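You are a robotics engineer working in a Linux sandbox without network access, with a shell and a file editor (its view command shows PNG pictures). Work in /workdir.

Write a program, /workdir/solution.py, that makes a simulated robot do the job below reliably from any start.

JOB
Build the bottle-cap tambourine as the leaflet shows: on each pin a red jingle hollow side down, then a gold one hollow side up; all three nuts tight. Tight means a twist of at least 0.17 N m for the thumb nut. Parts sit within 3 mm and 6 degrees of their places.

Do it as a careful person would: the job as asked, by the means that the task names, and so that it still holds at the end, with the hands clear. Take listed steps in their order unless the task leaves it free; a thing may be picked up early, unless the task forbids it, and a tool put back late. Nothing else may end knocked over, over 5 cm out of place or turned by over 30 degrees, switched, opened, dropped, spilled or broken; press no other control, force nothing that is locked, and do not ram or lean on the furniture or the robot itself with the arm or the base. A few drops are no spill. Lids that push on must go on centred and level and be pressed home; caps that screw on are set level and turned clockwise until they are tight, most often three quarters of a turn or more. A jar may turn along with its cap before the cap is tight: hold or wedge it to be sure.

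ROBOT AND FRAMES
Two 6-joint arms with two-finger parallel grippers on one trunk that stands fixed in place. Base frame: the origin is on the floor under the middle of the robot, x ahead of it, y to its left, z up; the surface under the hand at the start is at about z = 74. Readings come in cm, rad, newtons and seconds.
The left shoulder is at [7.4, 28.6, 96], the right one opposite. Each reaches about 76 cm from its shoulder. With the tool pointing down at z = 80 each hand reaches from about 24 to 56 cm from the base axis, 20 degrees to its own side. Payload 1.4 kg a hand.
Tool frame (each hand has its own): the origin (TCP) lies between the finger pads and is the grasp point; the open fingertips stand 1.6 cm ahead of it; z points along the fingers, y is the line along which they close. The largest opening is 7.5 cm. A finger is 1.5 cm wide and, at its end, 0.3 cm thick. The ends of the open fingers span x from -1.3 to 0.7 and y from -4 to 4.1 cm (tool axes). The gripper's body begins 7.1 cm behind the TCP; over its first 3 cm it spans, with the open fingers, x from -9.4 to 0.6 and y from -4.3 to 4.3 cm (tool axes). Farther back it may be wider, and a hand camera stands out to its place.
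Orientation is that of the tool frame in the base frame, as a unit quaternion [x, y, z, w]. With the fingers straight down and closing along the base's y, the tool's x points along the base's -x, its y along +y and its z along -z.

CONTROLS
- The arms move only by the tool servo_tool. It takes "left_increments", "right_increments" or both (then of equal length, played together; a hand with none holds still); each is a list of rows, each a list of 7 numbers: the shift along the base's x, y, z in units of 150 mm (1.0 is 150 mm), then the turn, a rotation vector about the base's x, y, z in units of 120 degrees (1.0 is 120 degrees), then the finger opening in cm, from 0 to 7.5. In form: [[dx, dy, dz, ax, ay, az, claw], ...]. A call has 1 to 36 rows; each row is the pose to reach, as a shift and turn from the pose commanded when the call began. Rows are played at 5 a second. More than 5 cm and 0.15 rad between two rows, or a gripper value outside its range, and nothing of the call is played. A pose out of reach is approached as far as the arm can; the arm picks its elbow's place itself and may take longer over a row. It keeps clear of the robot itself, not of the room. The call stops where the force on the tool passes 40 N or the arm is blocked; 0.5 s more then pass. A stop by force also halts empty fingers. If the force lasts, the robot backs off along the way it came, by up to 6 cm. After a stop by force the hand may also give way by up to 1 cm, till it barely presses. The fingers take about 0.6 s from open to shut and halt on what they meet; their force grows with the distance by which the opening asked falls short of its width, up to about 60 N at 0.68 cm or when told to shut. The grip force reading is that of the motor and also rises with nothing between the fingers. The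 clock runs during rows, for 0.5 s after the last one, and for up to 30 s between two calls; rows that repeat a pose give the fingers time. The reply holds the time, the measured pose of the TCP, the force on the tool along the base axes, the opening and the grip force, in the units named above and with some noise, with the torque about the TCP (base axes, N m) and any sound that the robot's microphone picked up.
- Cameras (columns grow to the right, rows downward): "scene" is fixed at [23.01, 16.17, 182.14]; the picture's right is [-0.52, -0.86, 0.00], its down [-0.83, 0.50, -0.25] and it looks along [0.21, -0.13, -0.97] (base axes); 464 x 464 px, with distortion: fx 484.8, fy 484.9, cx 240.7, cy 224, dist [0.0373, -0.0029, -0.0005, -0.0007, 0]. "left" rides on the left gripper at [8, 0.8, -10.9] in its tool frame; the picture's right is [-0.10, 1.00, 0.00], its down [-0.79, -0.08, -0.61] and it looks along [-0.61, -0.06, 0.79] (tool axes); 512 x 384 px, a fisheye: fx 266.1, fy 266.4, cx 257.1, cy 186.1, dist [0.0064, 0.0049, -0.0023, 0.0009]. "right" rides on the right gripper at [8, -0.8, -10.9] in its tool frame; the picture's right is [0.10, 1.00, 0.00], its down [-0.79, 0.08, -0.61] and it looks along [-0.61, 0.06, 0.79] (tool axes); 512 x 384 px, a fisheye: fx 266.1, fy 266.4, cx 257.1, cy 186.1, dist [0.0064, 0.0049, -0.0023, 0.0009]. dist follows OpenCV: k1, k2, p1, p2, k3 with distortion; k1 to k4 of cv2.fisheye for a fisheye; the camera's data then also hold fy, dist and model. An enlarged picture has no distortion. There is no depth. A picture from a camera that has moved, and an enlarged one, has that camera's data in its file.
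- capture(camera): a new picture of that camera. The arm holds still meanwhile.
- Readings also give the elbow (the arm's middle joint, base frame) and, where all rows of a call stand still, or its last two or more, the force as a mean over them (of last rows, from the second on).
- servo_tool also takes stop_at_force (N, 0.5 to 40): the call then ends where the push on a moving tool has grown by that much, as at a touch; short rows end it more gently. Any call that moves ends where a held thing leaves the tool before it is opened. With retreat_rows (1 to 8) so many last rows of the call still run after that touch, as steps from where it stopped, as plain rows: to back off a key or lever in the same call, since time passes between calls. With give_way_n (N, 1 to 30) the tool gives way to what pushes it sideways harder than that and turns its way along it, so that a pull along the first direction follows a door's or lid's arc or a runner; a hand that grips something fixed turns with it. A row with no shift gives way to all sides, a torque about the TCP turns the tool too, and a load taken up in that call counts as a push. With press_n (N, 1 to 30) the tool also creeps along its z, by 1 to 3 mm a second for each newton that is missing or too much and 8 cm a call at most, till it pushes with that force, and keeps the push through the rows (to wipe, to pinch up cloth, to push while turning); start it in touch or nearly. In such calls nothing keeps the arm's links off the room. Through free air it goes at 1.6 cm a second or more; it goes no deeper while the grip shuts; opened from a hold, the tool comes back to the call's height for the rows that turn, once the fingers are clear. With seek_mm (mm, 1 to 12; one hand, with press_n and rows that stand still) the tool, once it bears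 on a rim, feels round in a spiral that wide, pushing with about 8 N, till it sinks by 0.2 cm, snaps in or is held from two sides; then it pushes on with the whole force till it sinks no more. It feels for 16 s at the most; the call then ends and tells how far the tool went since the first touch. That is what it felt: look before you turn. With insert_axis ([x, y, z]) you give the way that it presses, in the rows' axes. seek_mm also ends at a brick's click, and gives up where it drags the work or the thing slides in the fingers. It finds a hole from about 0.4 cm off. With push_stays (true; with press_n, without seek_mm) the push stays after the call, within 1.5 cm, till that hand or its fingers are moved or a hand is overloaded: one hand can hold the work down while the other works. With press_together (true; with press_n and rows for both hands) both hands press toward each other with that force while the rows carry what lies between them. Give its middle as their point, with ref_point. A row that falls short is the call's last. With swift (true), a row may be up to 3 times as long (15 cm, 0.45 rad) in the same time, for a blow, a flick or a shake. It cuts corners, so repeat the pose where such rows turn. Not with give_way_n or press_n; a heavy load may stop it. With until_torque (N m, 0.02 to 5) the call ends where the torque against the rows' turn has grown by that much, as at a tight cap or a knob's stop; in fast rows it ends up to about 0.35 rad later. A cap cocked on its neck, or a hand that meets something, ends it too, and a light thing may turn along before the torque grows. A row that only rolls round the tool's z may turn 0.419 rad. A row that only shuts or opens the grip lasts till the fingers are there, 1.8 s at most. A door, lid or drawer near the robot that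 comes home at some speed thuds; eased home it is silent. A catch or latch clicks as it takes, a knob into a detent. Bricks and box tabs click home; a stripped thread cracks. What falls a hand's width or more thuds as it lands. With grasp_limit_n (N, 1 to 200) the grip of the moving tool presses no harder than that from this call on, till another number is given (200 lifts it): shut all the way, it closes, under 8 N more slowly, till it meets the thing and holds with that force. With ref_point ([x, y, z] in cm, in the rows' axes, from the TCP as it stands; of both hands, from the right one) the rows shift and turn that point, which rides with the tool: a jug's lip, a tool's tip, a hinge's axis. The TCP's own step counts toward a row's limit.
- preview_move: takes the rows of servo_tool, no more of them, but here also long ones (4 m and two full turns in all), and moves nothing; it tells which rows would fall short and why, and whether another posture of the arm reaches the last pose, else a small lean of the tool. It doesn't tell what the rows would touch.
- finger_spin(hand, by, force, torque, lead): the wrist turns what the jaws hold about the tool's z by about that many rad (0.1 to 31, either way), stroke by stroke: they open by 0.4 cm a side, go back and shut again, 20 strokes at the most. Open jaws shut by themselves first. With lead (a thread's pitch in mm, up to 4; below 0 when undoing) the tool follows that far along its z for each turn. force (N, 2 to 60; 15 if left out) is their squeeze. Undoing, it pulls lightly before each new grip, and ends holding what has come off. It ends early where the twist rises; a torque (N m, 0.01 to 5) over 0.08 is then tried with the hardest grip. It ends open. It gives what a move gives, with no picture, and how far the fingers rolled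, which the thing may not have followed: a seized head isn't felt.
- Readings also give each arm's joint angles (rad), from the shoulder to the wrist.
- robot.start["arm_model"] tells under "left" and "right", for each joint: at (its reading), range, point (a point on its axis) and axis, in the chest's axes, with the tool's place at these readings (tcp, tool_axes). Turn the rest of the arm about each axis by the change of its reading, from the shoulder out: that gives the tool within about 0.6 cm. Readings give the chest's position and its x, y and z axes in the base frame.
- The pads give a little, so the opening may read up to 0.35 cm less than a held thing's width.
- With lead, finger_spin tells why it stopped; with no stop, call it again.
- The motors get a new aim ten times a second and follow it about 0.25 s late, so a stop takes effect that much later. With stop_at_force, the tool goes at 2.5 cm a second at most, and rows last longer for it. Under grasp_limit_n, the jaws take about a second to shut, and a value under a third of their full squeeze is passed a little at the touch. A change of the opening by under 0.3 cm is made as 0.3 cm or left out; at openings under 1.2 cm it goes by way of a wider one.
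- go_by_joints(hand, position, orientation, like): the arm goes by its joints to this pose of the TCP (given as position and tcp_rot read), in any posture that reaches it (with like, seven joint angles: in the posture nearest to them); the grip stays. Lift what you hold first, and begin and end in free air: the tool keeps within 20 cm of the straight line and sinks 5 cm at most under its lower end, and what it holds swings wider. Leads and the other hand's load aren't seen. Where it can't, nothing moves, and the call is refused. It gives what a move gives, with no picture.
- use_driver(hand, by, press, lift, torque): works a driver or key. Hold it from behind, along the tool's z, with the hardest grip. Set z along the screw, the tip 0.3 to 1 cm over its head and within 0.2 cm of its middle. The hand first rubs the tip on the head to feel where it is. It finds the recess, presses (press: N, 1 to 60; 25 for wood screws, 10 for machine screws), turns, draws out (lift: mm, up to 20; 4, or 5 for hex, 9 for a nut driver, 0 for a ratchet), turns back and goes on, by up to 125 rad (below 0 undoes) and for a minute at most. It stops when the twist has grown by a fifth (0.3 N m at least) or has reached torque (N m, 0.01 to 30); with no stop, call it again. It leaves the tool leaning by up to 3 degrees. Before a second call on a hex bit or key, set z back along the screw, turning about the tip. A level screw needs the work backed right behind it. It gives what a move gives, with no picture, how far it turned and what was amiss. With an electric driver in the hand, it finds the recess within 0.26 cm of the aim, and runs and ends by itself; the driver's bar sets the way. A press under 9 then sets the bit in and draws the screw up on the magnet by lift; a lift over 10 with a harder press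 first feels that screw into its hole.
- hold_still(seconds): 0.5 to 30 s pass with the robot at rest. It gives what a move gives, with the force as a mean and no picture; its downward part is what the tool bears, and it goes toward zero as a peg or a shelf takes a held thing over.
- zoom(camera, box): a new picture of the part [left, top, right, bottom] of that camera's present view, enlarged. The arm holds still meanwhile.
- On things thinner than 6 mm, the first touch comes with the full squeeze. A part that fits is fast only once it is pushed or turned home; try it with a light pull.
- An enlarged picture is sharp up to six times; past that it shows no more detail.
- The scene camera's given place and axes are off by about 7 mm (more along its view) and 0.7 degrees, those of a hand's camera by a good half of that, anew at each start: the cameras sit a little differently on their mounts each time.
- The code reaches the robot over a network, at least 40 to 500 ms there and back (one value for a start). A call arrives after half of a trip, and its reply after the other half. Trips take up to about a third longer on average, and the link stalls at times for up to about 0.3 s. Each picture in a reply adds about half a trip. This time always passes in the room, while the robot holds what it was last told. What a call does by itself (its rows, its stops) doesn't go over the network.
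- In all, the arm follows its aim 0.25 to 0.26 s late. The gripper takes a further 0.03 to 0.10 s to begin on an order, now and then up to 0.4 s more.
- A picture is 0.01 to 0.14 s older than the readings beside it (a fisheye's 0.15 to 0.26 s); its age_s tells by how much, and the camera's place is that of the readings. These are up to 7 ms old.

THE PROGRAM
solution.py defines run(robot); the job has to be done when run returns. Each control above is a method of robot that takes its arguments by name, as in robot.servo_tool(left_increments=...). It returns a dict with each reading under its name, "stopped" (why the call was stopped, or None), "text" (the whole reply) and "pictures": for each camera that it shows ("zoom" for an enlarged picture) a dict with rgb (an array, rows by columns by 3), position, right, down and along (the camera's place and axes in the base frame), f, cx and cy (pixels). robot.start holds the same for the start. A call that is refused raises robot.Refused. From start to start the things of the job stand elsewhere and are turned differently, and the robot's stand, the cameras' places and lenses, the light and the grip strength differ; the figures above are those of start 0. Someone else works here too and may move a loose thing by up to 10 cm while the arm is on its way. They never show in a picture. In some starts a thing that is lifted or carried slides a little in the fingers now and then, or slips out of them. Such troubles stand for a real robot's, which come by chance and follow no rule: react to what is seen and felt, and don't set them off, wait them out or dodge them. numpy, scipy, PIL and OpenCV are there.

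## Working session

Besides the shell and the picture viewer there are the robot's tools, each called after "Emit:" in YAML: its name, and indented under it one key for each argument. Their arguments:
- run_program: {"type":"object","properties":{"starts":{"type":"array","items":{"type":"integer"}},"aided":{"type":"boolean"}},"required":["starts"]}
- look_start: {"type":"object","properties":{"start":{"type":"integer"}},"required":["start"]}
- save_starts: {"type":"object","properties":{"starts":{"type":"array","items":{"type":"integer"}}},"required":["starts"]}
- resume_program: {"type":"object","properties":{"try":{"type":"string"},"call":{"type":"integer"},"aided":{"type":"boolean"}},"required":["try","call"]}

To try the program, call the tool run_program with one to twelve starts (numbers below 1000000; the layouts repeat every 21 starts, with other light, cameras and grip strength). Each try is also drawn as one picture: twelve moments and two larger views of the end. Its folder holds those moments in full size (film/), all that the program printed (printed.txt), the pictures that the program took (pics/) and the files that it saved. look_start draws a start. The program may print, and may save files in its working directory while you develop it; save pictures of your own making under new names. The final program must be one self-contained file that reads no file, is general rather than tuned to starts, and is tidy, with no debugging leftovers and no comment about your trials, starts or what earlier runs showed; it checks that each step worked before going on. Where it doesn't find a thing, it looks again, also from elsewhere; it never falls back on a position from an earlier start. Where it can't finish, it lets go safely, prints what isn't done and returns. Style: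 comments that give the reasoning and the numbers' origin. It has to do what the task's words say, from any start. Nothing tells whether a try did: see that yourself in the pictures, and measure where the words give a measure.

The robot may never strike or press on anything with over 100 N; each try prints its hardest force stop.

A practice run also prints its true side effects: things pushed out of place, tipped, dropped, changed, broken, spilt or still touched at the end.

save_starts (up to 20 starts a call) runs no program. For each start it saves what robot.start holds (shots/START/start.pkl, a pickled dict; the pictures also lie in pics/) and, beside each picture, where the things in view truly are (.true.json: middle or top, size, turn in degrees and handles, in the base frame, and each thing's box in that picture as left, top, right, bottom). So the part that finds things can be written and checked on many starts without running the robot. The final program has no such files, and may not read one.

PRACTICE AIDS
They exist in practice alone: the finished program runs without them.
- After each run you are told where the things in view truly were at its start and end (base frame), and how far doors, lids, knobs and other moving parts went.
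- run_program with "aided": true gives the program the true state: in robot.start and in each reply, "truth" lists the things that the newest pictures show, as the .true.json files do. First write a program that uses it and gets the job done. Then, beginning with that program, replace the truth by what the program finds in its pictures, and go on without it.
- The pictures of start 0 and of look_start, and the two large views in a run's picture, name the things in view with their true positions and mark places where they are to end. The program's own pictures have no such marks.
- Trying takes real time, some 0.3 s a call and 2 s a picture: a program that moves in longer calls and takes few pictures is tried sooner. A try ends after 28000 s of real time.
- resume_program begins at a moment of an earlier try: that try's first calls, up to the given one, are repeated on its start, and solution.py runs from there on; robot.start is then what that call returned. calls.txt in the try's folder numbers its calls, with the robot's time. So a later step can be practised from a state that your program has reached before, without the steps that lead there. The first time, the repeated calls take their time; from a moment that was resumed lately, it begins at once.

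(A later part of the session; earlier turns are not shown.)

```bash
cd /workdir && cat src/30_arm.py src/35_calibration.py src/38_room.py
```

```text
# ---------------------------------------------------------------- arms

JOINTS = [0, 1, 3, 4, 5, 6]     # the third entry of the readings is no joint
# Every exact move ends with the joints turning this way, so friction and backlash always sit on the
# same side. Joints 2 to 4 turn as they do when the hand sinks; 1 and 5 push the fingertips to
# opposite sides, as do 3 and 4, so a small correction in any direction needs no reversal.
FORWARD = np.array([1.0, 1.0, 1.0, -1.0, 1.0, 1.0])
RUN_UP = np.array([0.016, 0.022, 0.020, 0.016, 0.016, 0.016])   # rad; twice the backlash and more
FRICTION = np.array([0.007, 0.022, 0.013, 0.013, 0.012, 0.012])  # rad that a joint trails; refined on the way


class Arm:
    """One arm. All poses taken and given are true ones: the readings with the calibration applied."""

    def __init__(self, robot, name):
        start = robot.start
        model = start["arm_model"][name]
        chest = np.array(start["chest axes"]).T
        origin = np.array(start["chest position"])
        self.robot, self.name, self.other = robot, name, None
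        self.side = 1 if name == "left" else -1
        self.q0 = np.array(model["at"])[JOINTS]
        self.limits = np.array(model["range"])[JOINTS].T
        self.points = np.array(model["point"])[JOINTS] @ chest.T + origin
        self.axes = np.array(model["axis"])[JOINTS] @ chest.T
        self.axes /= np.linalg.norm(self.axes, axis=1)[:, None]
        self.tool0 = pose(squared_up(chest @ np.array(model["tool_axes"]).T), chest @ model["tcp"] + origin)
        self.base = self.points[0]
        self.roll_sense = np.sign(self.axes[5, 2])
        self.given_mount = inverse(self.tool0) @ camera_pose(start["pictures"][name])
        self.mount = self.given_mount.copy()
        self.errors = np.zeros(10)
        self.forward = FORWARD * [1, 1, 1, 1, -self.side, 1]
        self.trail = np.array([FRICTION, FRICTION])     # when turning down, when turning up
        self.sense = np.zeros(6)
        self.q = self.q0.copy()
        self.command = self.tool0.copy()
        self.lost = False
        self.opening = 7.5
        self.take(start)
        self.lens = View(self, start["pictures"][name])

    # -- kinematics

    def chain(self, q):
        """Tool pose and Jacobian at joint angles q."""
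        R, p = np.eye(3), np.zeros(3)
        points, axes = np.zeros((6, 3)), np.zeros((6, 3))
        for i in range(6):
            points[i], axes[i] = R @ self.points[i] + p, R @ self.axes[i]
            R = R @ turn(self.axes[i] * (q[i] - self.q0[i]))
            p = points[i] - R @ self.points[i]
        T = pose(R, p) @ self.tool0
        return T, np.vstack([np.cross(axes, T[:3, 3] - points).T, axes.T])

    def solve(self, T, q):
        """Joint angles for a tool pose, and by how much they miss it (cm; 1 rad counts as 20)."""
        weights = np.array([1, 1, 1, 20, 20, 20.0])
        for _ in range(50):
            at, J = self.chain(q)
            miss = gap(T, at) * weights
            if np.abs(miss).max() < 3e-4:
                break
            J = J * weights[:, None]
            step = np.linalg.solve(J.T @ J + 0.02 * np.eye(6), J.T @ miss)
            q = np.clip(q + step * min(1, 0.3 / np.abs(step).max()), *self.limits)
        return q, np.abs(miss).max()

    def misreading(self, q):
        """True minus read joint angles: an offset each, and sag in step with the weight's lever."""
        levers = [np.sin(q[1]), np.sin(q[1] + q[2]), np.sin(q[1] + q[2] + q[3]), np.cos(q[4])]
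        return self.errors[:6] + np.r_[0, self.errors[6:] * levers, 0]

    def pose_at(self, q):
        return self.chain(q + self.misreading(q))[0]

    def joints_for(self, T):
        """Read joint angles that put the tool truly at T; None where the arm has no room to work there."""
        bearing = self.bearing(T[:3, 3])
        roll = wrapped(np.arctan2(-T[0, 1], T[1, 1]) - bearing)
        true, miss = self.solve(T, np.array([-self.side * bearing, 0.6, 1.4, 1.0, 1.57, self.roll_sense * roll]))
        q = true - self.misreading(true - self.misreading(true))
        # The margins leave room for run-up and friction lead; the elbow must not lock straight.
        roomy = np.all(q > self.limits[0] + [0.05, 0.05, 0.25, 0.05, 0.05, 0.05]) and np.all(q < self.limits[1] - 0.05)
        return q if miss < 0.02 and roomy else None

    def bend(self, *poses):
        """The least bend of the elbow (rad) at these poses; 0 if the arm does not get to one of them."""
        least = np.pi
        for T in poses:
            q = self.joints_for(T)
            if q is None:
                return 0.0
            least = min(least, q[2])
        return least

    def bearing(self, point):
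        return np.arctan2(point[1] - self.base[1], point[0] - self.base[0])

    @property
    def pose(self):
        return self.pose_at(self.q)

    # -- motion

    def take(self, reply):
        """Keep the readings. Joints (0.1 degree steps) and pose (0.1 mm, 1 mrad) are merged by their precision."""
        self.reply = reply
        n = self.name
        self.width = reply[n + "_width"]
        self.read = pose(Rotation.from_quat(reply[n + "_tcp_rot"]).as_matrix(), reply[n + "_position"])
        q = np.radians(np.round(np.degrees(reply[n + "_joint angles"]), 1))[JOINTS]
        at, J = self.chain(q)
        weights = 1 / np.array([0.01, 0.01, 0.01, 0.001, 0.001, 0.001])
        J = J * weights[:, None]
        self.q = q + np.linalg.solve(J.T @ J + np.eye(6) / 0.0005 ** 2, J.T @ (gap(self.read, at) * weights))

    def rows(self, poses):
        scale = [15.0] * 3 + [np.radians(120)] * 3
        return {self.name + "_increments": [[*map(float, gap(T, self.command) / scale), float(self.opening)] for T in poses]}

    def send(self, aims, **options):
        """Play commanded poses, cut into rows and calls that servo_tool accepts. Any stop is trouble."""
        poses, last = [], self.command
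        for T in aims:
            d = gap(T, last) / (3 if options.get("swift") else 1)
            parts = int(max(np.linalg.norm(d[:3]) / 4.8, np.linalg.norm(d[3:]) / 0.145)) + 1
            poses += [between(last, T, (k + 1) / parts) for k in range(parts)]
            last = T
        for first in range(0, len(poses), 36):
            batch = poses[first:first + 36]
            reply = self.robot.servo_tool(**self.rows(batch), **options)
            self.take(reply)
            self.command = batch[-1]
            if reply["stopped"] or "out of reach" in reply["text"]:
                log("   ARM", reply["stopped"], [line for line in reply["text"].split("\n") if "out of reach" in line])
                for arm in (self, self.other) if reply["stopped"] else ():      # a stop sets the commands of both anew
                    arm.take(reply)
                    arm.command, arm.lost = arm.read, True
                self.lost = True
                raise Stopped(reply["stopped"] or "the %s arm fell short" % self.name)

    def regain_track(self):
        """After a stop the commanded pose is unknown. go_by_joints takes an absolute one; it needs free air."""
        if self.lost:
            T = self.read
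            self.take(self.robot.go_by_joints(hand=self.name, position=T[:3, 3].tolist(),
                                              orientation=Rotation.from_matrix(T[:3, :3]).as_quat().tolist(),
                                              like=list(self.reply[self.name + "_joint angles"])))
            self.command, self.sense, self.lost = T, np.zeros(6), False

    def rise(self, z, pace=2.0):
        """Straight up to height z at least; where the command is unknown, by steps from wherever it is."""
        if not self.lost and self.pose[2, 3] < z - 0.5:
            self.move(at_height(self.pose, z), pace=pace, free=False)
        for _ in range(3):
            if self.lost and self.pose[2, 3] < z - 1:
                with suppress(Stopped):
                    self.send([raised(self.command, z - self.pose[2, 3])])
        self.regain_track()

    def has_room(self, *poses):
        """Whether the robot would go through these poses without meeting itself."""
        joints = [self.joints_for(T) for T in poses]
        if any(q is None for q in joints):
            return False
        text = self.robot.preview_move(**self.rows([self.chain(q)[0] for q in joints]))["text"]
        return "short" not in text

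    @staticmethod
    def load(q):
        """The shoulder's friction grows with the weight's lever."""
        return np.array([1, 0.6 + 0.6 * np.sin(q[1]), 1, 1, 1, 1])

    def lead(self, q):
        """How far each command has to be ahead of its joint; a resting joint's lies midway, so it can't creep."""
        down, up = self.trail * self.load(q)
        return (up - down) / 2 + self.sense * (up + down) / 2

    def follow(self, path, rest=0, free=True, **options):
        """Run through joint angles, each joint's command leading by what its friction makes it trail.

        After rest rows the leads are taken back, so that nothing creeps on while a picture is taken.
        """
        aims, last, run, self.sense = [], self.q, np.zeros(6), np.zeros(6)
        for q in path:
            moving = np.abs(q - last) > 0.003
            sense = np.where(moving, np.sign(q - last), self.sense)
            run = np.where(sense == self.sense, run, 0) + np.abs(q - last) * moving
            self.sense, last = sense, np.where(moving, q, last)
            aims.append(self.chain(q + self.lead(q))[0])
        sense = self.sense
        if rest:
            self.sense = np.zeros(6)
            aims += aims[-1:] * rest + [self.chain(path[-1] + self.lead(path[-1]))[0]]
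        self.send(aims, **options)
        if free and rest and not self.lost:
            short = np.clip((path[-1] - self.q) * sense, -0.012, 0.012) * (run > 0.012)
            self.trail[(sense > 0).astype(int), range(6)] += 0.25 * short

    def relax(self):
        """Bring the command back to where the arm is, so that it doesn't spring when the fingers open."""
        self.follow([self.q], free=False)

    def path_through(self, poses, pace, q=None):
        """Joint angles along straight lines, at pace cm a row, eased at both ends."""
        q = self.q if q is None else q
        corners = [self.pose_at(q), *poses]
        lengths = [max(np.linalg.norm(d[:3]), 30 * np.linalg.norm(d[3:]), 1e-3)
                   for d in (gap(b, a) for a, b in zip(corners, corners[1:]))]
        marks = np.r_[0, np.cumsum(lengths)]
        rows = int(np.ceil(marks[-1] / pace * 1.2)) + 1
        s = np.arange(1, rows + 1) / rows
        path = []
        for at in marks[-1] * (0.4 * s + 0.6 * s * s * (3 - 2 * s)):
            leg = min(np.searchsorted(marks, at) - 1, len(lengths) - 1)
            T = between(corners[leg], corners[leg + 1], (at - marks[leg]) / lengths[leg])
            true = self.solve(T, q + self.misreading(q))[0]
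            q = true - self.misreading(true - self.misreading(q))
            q = np.clip(q, self.limits[0] + [0.03, 0.03, 0.2, 0.03, 0.03, 0.03], self.limits[1] - 0.03)
            path.append(q)
        return path

    def move(self, *poses, pace=3.5, rest=0, free=True):
        self.follow(self.path_through(poses, pace), rest, free)

    def run_in(self, goal, joints=1):
        """The end of an exact move: the chosen joints come to their goal turning forward."""
        return [goal - joints * self.forward * RUN_UP * (1 - share) for share in (0, 0, 0.35, 0.65, 0.85, 1)]

    def arrive(self, *poses, pace=3.5):
        """Move through poses and come to rest at the last one."""
        goal = self.joints_for(poses[-1])
        if goal is None:
            raise Trouble("the %s arm cannot reach %s" % (self.name, np.round(poses[-1][:3, 3], 1)))
        end = self.run_in(goal)
        self.follow(self.path_through([*poses[:-1], self.pose_at(end[0])], pace) + end[1:], rest=2)

    def come_down(self, T, height):
        """Stop that high over T and sink straight onto it; the slanting run-in of arrive would brush a part."""
        self.arrive(raised(T, height), pace=1.5)
        for _ in range(2):
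            self.move(T, pace=0.6, rest=2, free=False)
            miss = gap(self.pose, T)[:3]
            log("   grip off", miss)
            if np.linalg.norm(miss) < 0.2:
                break
        if np.linalg.norm(miss) > 0.8:
            raise Trouble("the %s fingers meet something on their way down" % self.name)

    def way_to(self, T, z):
        """Poses that lead to T over height z. The joints' halfway pose makes the wrist roll the way it can."""
        above = at_height(T, max(z, T[2, 3]))
        goal = self.joints_for(above)
        if goal is None:
            raise Trouble("the %s arm cannot reach %s" % (self.name, np.round(T[:3, 3], 1)))
        start, middle = self.pose, self.pose_at((self.q + goal) / 2)
        if apart(start[:3, 3], T[:3, 3]) < 3 and abs(self.q[5] - goal[5]) < 0.3:
            return [at_height(T, max(start[2, 3], T[2, 3])), T]
        return [at_height(P, max(z, P[2, 3])) for P in (start, middle)] + [above, T]

    # The last centimetre onto a post is made by the shoulder alone. With several joints turning, each
    # sticks and slips in its own time and the hand wobbles by 1 to 3 mm; one joint's arc is always the same.

    def sunk(self, q, point, z):
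        """Joint angles after the shoulder has brought a point of the tool's frame to height z."""
        for _ in range(2):
            step = np.eye(6)[1] * 0.01
            here, there = (apply(self.pose_at(a), point)[2] for a in (q, q + step))
            q = q + step * (z - here) / (there - here)
        return q

    def landing(self, q, points, targets):
        """By how much (level, cm) the shoulder's arc would bring each point beside its target."""
        return np.array([(apply(self.pose_at(self.sunk(q, p, t[2])), p) - t)[:2] for p, t in zip(points, targets)])

    def aim(self, points, targets, within):
        """Trim the wrist till the points would land on their targets; the finest joints that can do it are used.

        The wrist's pitch comes to rest about 0.7 mm off its goal, at random, so strokes are repeated till one hits.
        """
        def height():
            return (apply(self.pose, points) - targets)[:, 2].mean()

        floor = height() / 2
        for trial in range(12):
            miss = self.landing(self.q, points, targets)
            if height() < floor:        # the other joints creep a little with each stroke
                return False
            if np.linalg.norm(miss, axis=1).max() < within * (1 + trial / 12):
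                return True
            effects = np.array([(self.landing(self.q + 0.01 * e, points, targets) - miss).ravel() * 100 for e in np.eye(6)[3:]]).T
            for joints in ([2], [1], [0], [1, 2], [0, 2], [0, 1], [0, 1, 2]):
                step = np.zeros(3)
                step[joints] = np.linalg.lstsq(effects[:, joints], -miss.ravel(), rcond=None)[0]
                left = np.linalg.norm(miss + (effects @ step).reshape(-1, 2), axis=1).max()
                if left < 0.7 * within and np.abs(step).max() < 0.07:
                    break
            step = np.r_[0, 0, 0, step]
            if np.abs(step).max() > 0.07:
                return False
            self.follow(self.run_in(self.q + step, step != 0), rest=2)
        return False

    def sink(self, point, z, then):
        """The shoulder lowers a point to height z, and the whole arm goes on to the pose then."""
        low = self.sunk(self.q, point, z)
        arc = list(np.linspace(self.q, low, int(abs(low[1] - self.q[1]) / 0.008) + 3)[1:])
        self.follow(arc + [low] + self.path_through([then], 0.4, low), rest=1, free=False)

    def fingers(self, opening, **options):
        self.opening = opening
        self.send([self.command], **options)

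    def grip(self, force, width):
        """Shut the fingers on a thing that wide; the pads give by up to 0.35 cm."""
        self.fingers(0, grasp_limit_n=force)
        log("   width", self.width, self.reply[self.name + "_grip_force"])
        if not width - 0.45 < self.width < width + 0.12:
            raise Trouble("the %s fingers shut at %.1f cm instead of %.1f" % (self.name, self.width, width))

    # -- sight

    def capture(self):
        return View(self, self.robot.capture(camera=self.name)["pictures"][self.name])

    def zoom(self, middle, half):
        """Enlarge the square around a pixel, kept inside the picture."""
        u, v = np.clip(middle, half, np.array(self.lens.rgb.shape[1::-1]) - half)
        box = [int(round(x)) for x in (u - half, v - half, u + half, v + half)]
        return View(self, self.robot.zoom(camera=self.name, box=box)["pictures"]["zoom"])

    def zoom_on(self, point, half):
        return self.zoom(self.lens.pixels(apply(inverse(self.pose @ self.mount), point)), half)


# ---------------------------------------------------------------- calibration

TIP_X, TIP_Z, TIP_SPAN = 0.61, 1.27, 7.83     # the open fingertips' ends as the camera sees them (tool frame)


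def find_fingertips(views):
    """The point between the open fingertips in the camera's frame, from equal zooms of different backgrounds."""
    view, given = views[0], views[0].arm.given_mount
    bright = np.max([v.layer("light") for v in views], axis=0)      # only the fingers stay dark in all
    rays = []
    for side in (1, -1):
        x, y = np.meshgrid(np.arange(-2.5, 2, 0.01), np.arange(-1.6, 1.6, 0.01), indexing="ij")
        patch = apply(inverse(given), np.stack([x + TIP_X, y + side * TIP_SPAN / 2, np.full_like(x, TIP_Z)], -1))
        light = np.nan_to_num(sample(bright, view.pixels(patch)), nan=1)
        level = (np.percentile(light, 4) + np.percentile(light[x > 0], 40)) / 2
        labels = ndimage.label(light < level)[0]
        finger = labels == np.bincount(labels[:60][labels[:60] > 0], minlength=2).argmax()
        end = finger & (x > x[finger].max() - 0.15)
        rays.append(patch[end].mean(0) / np.linalg.norm(patch[end].mean(0)))
    across = TIP_SPAN * given[1, :3]
    lengths = np.linalg.lstsq(np.c_[rays[0], -rays[1]], across, rcond=None)[0]
    return (rays[0] * lengths[0] + rays[1] * lengths[1]) / 2


def calibrate(arms, sightings):
    """Find each arm's joint errors and camera tilt such that all sightings of each hoop agree and lie level.

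    sightings maps the height of a hoop's top to its fits. Returns each fit's misfit in standard deviations.
    """
    spread = np.r_[[0.03] * 6, [0.008] * 4, [0.003] * 3]     # rad: offsets of a few degrees, sag, camera tilt
    usual = np.r_[[0] * 6, 0.012, 0, 0.01, 0.01, [0] * 3]     # the weight bends the arm down
    fits = [(z, fit) for z, group in sightings.items() for fit in group]
    roots = []
    for _, fit in fits:
        eye = inverse(fit.local)[:3, 3]
        doubt = np.linalg.inv(fit.certainty + np.eye(6)) * 4 + np.diag(np.r_[[0.06] * 3, [0.002] * 3] ** 2)    # backlash
        doubt[:3, :3] += np.outer(eye, eye) * (eye @ eye) * (0.06 / fit.view.focal[0]) ** 2     # range, from the size
        roots.append(np.linalg.cholesky(np.linalg.inv(doubt)).T)
    levels = [z for z, group in sightings.items() if group]

    def misfits(x):
        for arm, own in zip(arms, x[:26].reshape(2, 13) * spread + usual):
            R = turn(own[10:]) @ arm.given_mount[:3, :3]
            arm.errors, arm.mount = own[:10], pose(R, [TIP_X, 0, TIP_Z] - R @ arm.fingertips)
        centres = dict(zip(levels, x[26:].reshape(-1, 2)))
        return np.array([root @ gap(inverse(flat_pose([*centres[z], z], yaw_of(fit.pose))) @ fit.pose, np.eye(4))
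                         for (z, fit), root in zip(fits, roots)])

    def cost(x):
        m = misfits(x)
        soft = (1 + (m * m).sum(1, keepdims=True) / 25) ** -0.35     # a wrong fit mustn't spoil the rest
        return np.r_[(m * soft).ravel(), x[:26]]

    start = np.r_[np.zeros(26), *[np.median([f.pose[:2, 3] for f in sightings[z]], axis=0) for z in levels]]
    return np.linalg.norm(misfits(least_squares(cost, start, xtol=1e-4, ftol=1e-4).x), axis=1)


# ---------------------------------------------------------------- room for the hand

@cache
def hand_points(opening):
    """Points on the hand's outside (tool frame). The fingers are plates that flare away from the camera."""
    points = [[x, y, -7.1] for x in np.linspace(-9.4, 0.6, 8) for y in np.linspace(-4.3, 4.3, 7)]
    points += [[x, y, z] for x, z in ((8, -10.7), (9.6, -12.4)) for y in (-2, 0, 2)]
    for z in np.linspace(FINGERTIP, -5, 10):
        far, thick = (np.interp(z, [-5, -4, -2.5, 0, FINGERTIP], v) for v in ([-9.4, -7, -4.8, -2.7, -1.3], [2.2, 1.8, 1.3, 0.7, 0.3]))
        for x in np.arange(0.7, far - 0.1, -0.5):
            points += [[x, side * (opening / 2 + y), z] for side in (1, -1) for y in (0, thick / 2, thick)]
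    return np.array(points)


WRIST = np.array([[*(6.5 * heading(a))[:2], z] for z in (-18, -26) for a in np.arange(8) * np.pi / 4])


def near_trunk(T):
    """Whether a hand at T comes so far back that the arm may meet the robot itself."""
    return apply(T, hand_points(0))[:, 0].min() < 22


def ring_discs(centre, top):
    """Obstacles are upright discs: x, y, radius, height of the top."""
    return [[*(centre + POST_RING * heading(a))[:2], 1.7, top] for a in np.arange(0, 2 * np.pi, 0.15)]


def clearance(points, discs):
    """The least distance of any point from any disc, sideways or upward."""
    discs = np.reshape(discs, (-1, 4))
    sideways = np.linalg.norm(points[:, None, :2] - discs[:, :2], axis=2) - discs[:, 2]
    return np.maximum(sideways, points[:, 2:] - discs[:, 3]).min(initial=np.inf)
```

```bash
cd /workdir && cat src/40_bench.py
```

```text
# ---------------------------------------------------------------- what lies where

TEAL_TOP = STAND_TOP + HOOP_THICK
CAP = BEAD.high + HOOP_THICK        # the fitted teal hoop's top over the pinned hoop's
SEAT = {RED: 0.0, GOLD: RED.high, BEAD: 0.0, NUT: CAP}      # where a fitted part's underside is, over the hoop
POSTS = {RED: PINS, GOLD: PINS, BEAD: BOLTS, NUT: BOLTS}
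# Radius (cm), turn toward the middle and lean of the hand for pictures that show all within reach at least twice.
OUTLOOKS = ((25, -0.3, -0.2), (29, -0.3, 0.15), (38, -0.2, 0.42), (38, 0.25, 0.42), (27, 0.6, 0.0), (25, 0.2, -0.25))


def merged(sightings):
    """One place for each thing among sightings (place, weight), the weightiest first."""
    groups = []
    for place, weight in sightings:
        near = [g for g in groups if g[0][2] == place[2] and apart(np.mean(g, axis=0), place) < 2.5]
        near[0].append([*place, weight]) if near else groups.append([[*place, weight]])
    return [np.median(g, axis=0)[:3] for g in sorted(groups, key=lambda g: -np.sum(g, axis=0)[3])]


def lying(kind, place, yaw):
    """The pose of a part that lies on its side at place, its bore toward yaw."""
    return pose(turn([0, 0, yaw]) @ turn([0, np.pi / 2, 0]), place + kind.radius * UP - kind.high / 2 * heading(yaw))


def cells_near(places, radius):
    return np.any([np.hypot(GRID_X - p[0], GRID_Y - p[1]) < radius for p in places] or [GRID_X < 0], axis=0)


class Bench:
    """What is known of the things on the table, and the looking that keeps it true."""

    def __init__(self, robot):
        self.arms = self.left, self.right = Arm(robot, "left"), Arm(robot, "right")
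        self.left.other, self.right.other = self.right, self.left
        self.hoop = self.teal = None        # poses of the two hoops' tops
        self.capped = False                 # whether the teal hoop is on
        self.loose = {kind: [] for kind in POSTS}       # where the parts that still wait stand
        self.fitted = {kind: [] for kind in POSTS}      # the posts that have theirs
        self.pending = None                 # (kind, post) of a part that may or may not be on
        self.ruled_out = []                 # (kind, place) where a close look found no such part
        self.pegs, self.stand = [], None
        self.searches = 0

    # -- the whole table

    def outlook(self, arm, radius, inward, lean):
        bearing = -arm.side * inward
        return pose(hand_axes(bearing, lean), np.r_[(arm.base + radius * heading(bearing))[:2], 95])

    def park(self, arm):
        """Out of the other arm's way and view."""
        T = self.outlook(arm, 27, -0.3, 0.15)
        if np.abs(gap(T, arm.pose)).max() > 1.5:
            arm.move(*arm.way_to(T, 86), pace=4.5)

    def sweep(self, arm):
        """Wide pictures of the arm's half of the table."""
        self.park(arm.other)
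        views, arm.opening = [], 7.5
        aside = 0.1 * (self.searches % 3)     # each new search looks from elsewhere
        for radius, inward, lean in OUTLOOKS:
            T = self.outlook(arm, radius, inward + aside, lean)
            arm.arrive(*([T] if views else arm.way_to(T, 86)), pace=4.5)
            views.append(arm.capture())
        return views

    def circle_hoop(self, arm, place):
        """Zooms of the hoop from above, from both sides and from low down."""
        views = []
        for choices in ([(0, lean, 31) for lean in (0.05, 0.15, 0.25, 0.35, 0.45, 0.55)],
                        [(roll, lean, 28) for roll in (0.9, 0.7, 0.5, 0.3) for lean in (0.35, 0.5, 0.62)],
                        [(0, 0.65, 27), (0, 0.7, 34)],
                        [(roll, lean, 28) for roll in (-0.9, -0.7, -0.5, -0.3) for lean in (0.35, 0.5, 0.62)]):
            for roll, lean, distance in choices:
                R = hand_axes(arm.bearing(place) - arm.side * roll, lean)
                sight = R @ [-np.sin(0.33), 0, np.cos(0.33)]      # the middle of what the fingers leave in view
                T = pose(R, place - distance * sight - R @ arm.mount[:3, 3])
                if arm.bend(T) > 0.65:
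                    arm.arrive(T, pace=4.5)
                    views.append(arm.zoom([256, 130], 130))
                    break
        return views

    def sight_rings(self, views, colour, z):
        """Fits of a hoop of this colour, in those pictures that show one."""
        spots = [(view, *spot_ring(view, colour, z)) for view in views]
        fits = [fit_at(view, lambda eye: ring_edges(eye, colour), flat_pose(place), [3, 3, 2, 0.08, 0.08, 1e-3], 1.5)
                for view, place, match in spots if match > 0.35]
        return [fit for fit in fits if fit.share > 0.55]

    def survey(self):
        """Find everything, and calibrate the arms on the two hoops."""
        views, rings = [], {HOOP_TOP: [], TEAL_TOP: []}
        for arm in self.arms:
            wide = self.sweep(arm)
            arm.grey = table_grey(wide)
            rings[HOOP_TOP] += self.sight_rings(wide, "wood", HOOP_TOP)
            rings[TEAL_TOP] += self.sight_rings(wide, "teal", TEAL_TOP)
            if not rings[HOOP_TOP]:
                raise Trouble("the pinned hoop is not in sight")
            zooms = self.circle_hoop(arm, max(rings[HOOP_TOP], key=lambda fit: fit.share).pose[:3, 3])
            arm.fingertips = find_fingertips(zooms)
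            rings[HOOP_TOP] += self.sight_rings(zooms, "wood", HOOP_TOP)
            views += wide
        misfits = calibrate(self.arms, rings)
        log("misfits", misfits.round(1))
        if np.median(misfits) > 6:      # with six unknowns a sighting, about 2.4 is to be expected
            raise Trouble("the pictures of the hoops do not agree")
        self.place_hoop([fit for fit in rings[HOOP_TOP] if fit.view.fisheye is None])
        self.take_stock(views)

    def place_hoop(self, fits):
        if not fits:
            raise Trouble("the pinned hoop is not in sight")
        self.hoop = flat_pose([*np.median([fit.pose[:2, 3] for fit in fits], axis=0), HOOP_TOP], spot_yaw(fits, self.capped))
        log("hoop", self.hoop[:3, 3], "%.0f" % np.degrees(wrapped(yaw_of(self.hoop) + np.pi / 4)))

    def look_around(self):
        """Find everything anew, after something was not where or as it should be."""
        self.searches += 1
        if self.hoop is None:
            return self.survey()
        views = [view for arm in self.arms for view in self.sweep(arm)]
        colour, z = ("teal", HOOP_TOP + CAP) if self.capped else ("wood", HOOP_TOP)
        places = [fit.pose[:3, 3] for fit in self.sight_rings(views, colour, z)] or [self.hoop[:3, 3]]
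        zooms = self.circle_hoop(self.right, np.median(places, axis=0))
        self.place_hoop(self.sight_rings(zooms, colour, z))
        if self.pending:
            kind, k = self.pending
            seat = apply(self.hoop, post_at(k) + SEAT[kind] * UP)
            if sum(apart(p, seat) < 1 for view in zooms for p, _ in spot_parts(view, kind, seat[2])) >= 2:
                self.fitted[kind].append(k)
                log("   is on after all", kind.name, k)
            self.pending = None
        self.take_stock(views)

    def take_stock(self, views):
        """The loose parts, the teal hoop and the bare table, from wide pictures."""
        # From afar, a gold jingle that has strayed onto the table looks like a nut.
        doubts = self.ruled_out + [(GOLD, p) for p in self.loose[NUT]]
        on_pegs = {kind: merged(seen for view in views for seen in self.seen_on_pegs(view, kind)) for kind in (RED, GOLD)}
        self.pegs = self.pegs or on_pegs[RED][:len(PINS)] + on_pegs[GOLD][:len(PINS)]
        for kind in POSTS:
            places = on_pegs.get(kind, []) + merged(seen for view in views for seen in self.seen_on_table(view, kind))
            places.sort(key=lambda p: sum(k is kind and np.linalg.norm(p - d) < 1.5 for k, d in doubts))
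            log("   ", kind.name, np.round(places, 0).reshape(-1, 3)[:9].tolist())
            if kind is NUT:
                places = [p for p in places if all(np.linalg.norm(p - gold) > 1.5 for gold in self.loose[GOLD])]
            self.loose[kind] = places[:len(POSTS[kind]) - len(self.fitted[kind])]
        if not self.capped:
            fits = self.sight_rings(views, "teal", TEAL_TOP)
            if not fits:
                raise Trouble("the teal hoop is not in sight")
            x, y, z = np.median([fit.pose[:3, 3] for fit in fits], axis=0)
            self.teal = flat_pose([x, y, TEAL_TOP if self.stand is None or z > HOOP_TOP + 0.75 else HOOP_TOP])
            self.stand = self.teal[:3, 3] if self.teal[2, 3] > HOOP_TOP else self.stand
            log("teal", self.teal[:3, 3], z)
        self.map_table(views)

    def in_range(self, place):
        return min(apart(place, arm.base) for arm in self.arms) < 80

    def seen_on_pegs(self, view, kind):
        """Jingles that wait on the tray have wood around them."""
        return [(place, 1) for place, plain in spot_parts(view, kind, kind.rest)
                if plain < 0.75 and self.in_range(place) and apart(place, self.hoop[:3, 3]) > HOOP_OUTER + 1.5]

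    def seen_on_table(self, view, kind):
        """Parts on the table, weighted by how much bare table is around them. What is on a peg or post isn't one."""
        alike = (GOLD, NUT) if kind.colour == "gold" else (kind,)
        taken = [apply(self.hoop, post_at(k) + SEAT[other] * UP) for other in alike for k in self.fitted[other]]
        taken += [peg - 0.7 * (kind is BEAD) * UP for peg in self.pegs]      # the pegs' feet look like beads
        for place, plain in spot_parts(view, kind, TABLE):
            uv = view.project(place + kind.high / 2 * UP)
            if self.in_range(place) and all(apart(view.on_level(uv, other[2] + 0.3), other) > 2.2 for other in taken):
                yield place, np.interp(plain, [0.5, 0.75], [0.05, 1])

    def on_table(self):
        return [(kind, p) for kind in POSTS for p in self.loose[kind] if p[2] == TABLE]

    def map_table(self, views):
        """How far each spot is from anything that stays (edge, tray, stand, leaflet), and those things as discs."""
        bare = sum(np.nan_to_num(from_above(view, "table", TABLE)) > 0.5 for view in views) >= 2
        top = ndimage.binary_fill_holes(bare)
        movable = cells_near([self.hoop[:3, 3]], HOOP_OUTER + 1.2 + 2 * self.capped) | cells_near([p for _, p in self.on_table()], 2.8)
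        bare |= movable & ndimage.binary_closing(top, iterations=5)
        taken = ndimage.binary_opening(~bare, np.ones((3, 3)))      # specks under 1.5 cm are dirt or grain
        self.room = ndimage.distance_transform_edt(np.pad(~taken, 1))[1:-1, 1:-1] * GRID
        known = np.where(cells_near([self.stand], 15), STAND_TOP - 0.2, TRAY_TOP * cells_near(self.pegs, 7))
        cells = np.stack([GRID_X, GRID_Y, known], -1)[::3, ::3][(taken & (top | (known > 0)))[::3, ::3]]
        self.low_things = [[x, y, 0.9, z] for x, y, z in cells if z]
        self.tall_things = [[x, y, 2.0, TABLE + 30] for x, y, z in cells if not z]
        self.ends = np.median([GRID_Y[0, row][[0, -1]] for row in top[(GRID_X[:, 0] > 40) & (GRID_X[:, 0] < 70)] if row.any()], axis=0)

    def cramped(self, hand, *poses):
        """Whether hand or wrist would be over something that may be tall, or past an end of the table, where a wall may be."""
        points = np.vstack([apply(T, np.vstack([hand, WRIST])) for T in poses])
        return clearance(points, self.tall_things) < 0 or not self.ends[0] < points[:, 1].min() < points[:, 1].max() < self.ends[1]

    def room_at(self, places):
        cells = (np.asarray(places)[..., :2] - [GRID_X[0, 0], GRID_Y[0, 0]]) / GRID
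        return ndimage.map_coordinates(self.room, np.moveaxis(np.atleast_2d(cells), -1, 0), order=1)

    def post_discs(self, hoop):
        discs = []
        for k in range(8):
            x, y, _ = apply(hoop, post_at(k))
            discs += [[x, y, 0.3, HOOP_TOP + post_high(k)]]
            discs += [[x, y, kind.radius, HOOP_TOP + SEAT[kind] + kind.high] for kind in POSTS if k in self.fitted[kind]]
        return discs

    def obstacles(self, but=None, hoop=True):
        """All that a hand has to keep clear of, except the part at the place but."""
        discs = self.low_things + [[*p[:2], kind.radius, p[2] + kind.high] for kind in POSTS for p in self.loose[kind] if p is not but]
        discs += [[*p[:2], 0.5, p[2] + 0.3] for p in self.pegs]
        if not self.capped and but is not self.teal:
            discs += ring_discs(self.teal[:3, 3], self.teal[2, 3])
        if hoop:
            discs += ring_discs(self.hoop[:3, 3], HOOP_TOP + CAP * self.capped) + self.post_discs(self.hoop)
        return discs

    # -- from close by

    def rods(self):
        """The stretches of the posts that still show: (post, radius, from, to), heights over the hoop."""
        if self.capped:
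            return [(k, BOLT_RADIUS, CAP + 0.1, BOLT_HIGH - 0.15) for k in BOLTS if k not in self.fitted[NUT]]
        return ([(k, BOLT_RADIUS, 2.4 if k in self.fitted[BEAD] else 0.2, BOLT_HIGH - 0.15) for k in BOLTS] +
                [(k, PIN_RADIUS, 0.2 + 0.65 * sum(k in self.fitted[j] for j in (RED, GOLD)), PIN_HIGH - 0.15) for k in PINS])

    def body_edges(self, eye):
        if self.capped:
            return [(points + CAP * UP, *rest) for points, *rest in teal_edges(eye - CAP * UP, holes=False)]
        return ring_edges(eye, "wood")

    def hoop_edges(self, eye):
        return self.body_edges(eye) + [flank for k, *rod in self.rods() for flank in rod_edges(eye, [post_at(k)], *rod, "any")]

    def refit_hoop(self, view, reach=0.7, span=0.12, least=0.3):
        """The hoop's pose as this picture shows it, free of the arm's errors."""
        ring = fit_at(view, self.body_edges, self.hoop, [1, 1, 0.3, 0.005, 0.005, 1e-3], reach)
        if ring.share < least:
            raise Trouble("the hoop is not where it was")
        if self.capped:     # only a wide picture shows enough of the holes
            angle, margin = wrapped(spot_holes(view, ring.local @ flat_pose(CAP * UP)), np.pi / 4), view.fisheye is not None
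        else:
            angle, margin = scan_turn(view, ring.local, self.rods(), span)
        fit = Fit(view, self.hoop_edges, ring.local @ flat_pose([0, 0, 0], angle * (margin > 0.5)), [0.1, 0.1, 0.1, 0.002, 0.002, 0.005], 0.1)
        log("   hoop", gap(fit.pose, self.hoop)[:3], np.degrees(gap(fit.pose, self.hoop)[3:]), "share %.2f margin %.1f" % (ring.share, margin))
        self.hoop = flat_pose([*fit.pose[:2, 3], HOOP_TOP], yaw_of(fit.pose))
        return fit.pose

    def turn_to_match(self, k, place):
        """Correct the hoop's turn by where its post k was seen."""
        x, y, _ = place - self.hoop[:3, 3]
        self.hoop = flat_pose(self.hoop[:3, 3], np.arctan2(y, x) - k * np.pi / 4)

    def tip_of(self, arm, k):
        """The tip of post k as the arm's camera sees it now."""
        view = arm.zoom_on(apply(self.hoop, post_at(k) + 2 * UP), 125)
        tip = apply(self.refit_hoop(view), post_at(k) + UP * post_high(k))
        if self.capped:     # the teal hoop has play on the bolts
            fit = fit_at(view, bolt_end_edges, flat_pose(tip), [0.3, 0.3, 0.01, 1e-3, 1e-3, 1e-3], 0.4)
            log("   bolt", fit.pose[:3, 3] - tip, "share %.2f" % fit.share)
            if fit.share < 0.3:
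                raise Trouble("the bolt's end is not in sight")
            tip = fit.pose[:3, 3]
            self.turn_to_match(k, tip)
        return tip

    def look_closely(self, arm, kind, place, within):
        """A zoom of place, and the nearest patch in it that may be the part."""
        view = arm.zoom_on(place + kind.high * UP, 70)
        places = [p for p, _ in spot_parts(view, kind, place[2]) if apart(p, place) < within]
        return view, min(places, key=lambda p: apart(p, place), default=place)

    def find_part(self, arm, kind, place, within=2.6):
        """Where the part that was near place stands now. A thing of another size would seem too high or low."""
        view, guess = self.look_closely(arm, kind, place, within)
        fit = fit_at(view, kind.edges, flat_pose(guess), [1, 1, 0.15, 0.01, 0.01, 1e-3], 0.5, kind.rough)
        seen = fit.pose[:3, 3]
        log("   found", kind.name, int(guess is not place), seen - place, "share %.2f" % fit.share)
        if fit.share < 0.45 or apart(seen, place) > within + 0.5 or abs(seen[2] - place[2]) > 1.8:
            self.ruled_out.append((kind, place))
            raise Trouble("no %s stands at %s" % (kind.name, np.round(place[:2])))
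        return seen

    def find_lying(self, arm, kind, place):
        """The place of a part that has fallen onto its side, and the way that its bore points."""
        view = arm.zoom_on(place + kind.high * UP, 70)
        patch = view.on_level(np.argwhere(view.layer(kind.colour) > 0.5)[::5, ::-1], place[2] + kind.radius) - kind.radius * UP
        guess = np.median([p for p in patch if apart(p, place) < 3] or [place], axis=0)
        fit = max((fit_at(view, kind.lying_edges, lying(kind, guess, yaw), [0.15, 1, 1, 0.3, 0.01, 1e-3], 0.5, 0.11)
                   for yaw in np.arange(12) * np.pi / 12), key=lambda fit: fit.share)
        seen = apply(fit.pose, kind.high / 2 * UP) - kind.radius * UP
        log("   lying", seen - place, fit.pose[:3, 2], "share %.2f" % fit.share)
        if fit.share < 0.4:
            raise Trouble("no %s is at %s" % (kind.name, np.round(place[:2])))
        return seen, np.arctan2(fit.pose[1, 2], fit.pose[0, 2])

    def held_part(self, arm, kind, guess):
        """The part's pose in the tool's frame. Its range follows from its size alone, so the guess gets a say in that."""
        view = arm.zoom_on(apply(arm.pose @ guess, kind.high / 2 * UP), 46)
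        expected = inverse(arm.mount) @ guess
        fit = Fit(view, kind.pinched_edges, expected, [0.5, 0.5, 0.3, 0.03, 0.03, 1e-3], 0.5, kind.rough)
        sight = fit.local[:3, 3] / np.linalg.norm(fit.local[:3, 3])
        farther = np.clip(gap(expected, fit.local)[:3] @ sight / 2, -0.08, 0.08)
        log("   held", gap(arm.mount @ fit.local, guess)[:3], np.degrees(gap(arm.mount @ fit.local, guess)[3:]), "share %.2f" % fit.share)
        if fit.share < 0.45:
            raise Trouble("the %s is not in the fingers as it should be" % kind.name)
        return arm.mount @ shifted(fit.local, farther * sight)

    def find_teal(self, view, guess, reach):
        """The teal hoop's pose in the camera's frame, turned so that post 0 is one of its holes."""
        ring = Fit(view, lambda eye: teal_edges(eye, False), guess, [1, 1, 0.5, 0.03, 0.03, 1e-3], reach)
        if ring.share < 0.35:
            raise Trouble("the teal hoop is not where it should be")
        angle = wrapped(spot_holes(view, ring.local), np.pi / 4)
        fit = Fit(view, teal_edges, ring.local @ flat_pose([0, 0, 0], angle), [0.1, 0.1, 0.1, 0.01, 0.01, 0.02], 0.15)
        log("   teal", gap(fit.local, guess)[:3], np.degrees(angle), "share %.2f %.2f" % (ring.share, fit.share))
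        return fit.local
```

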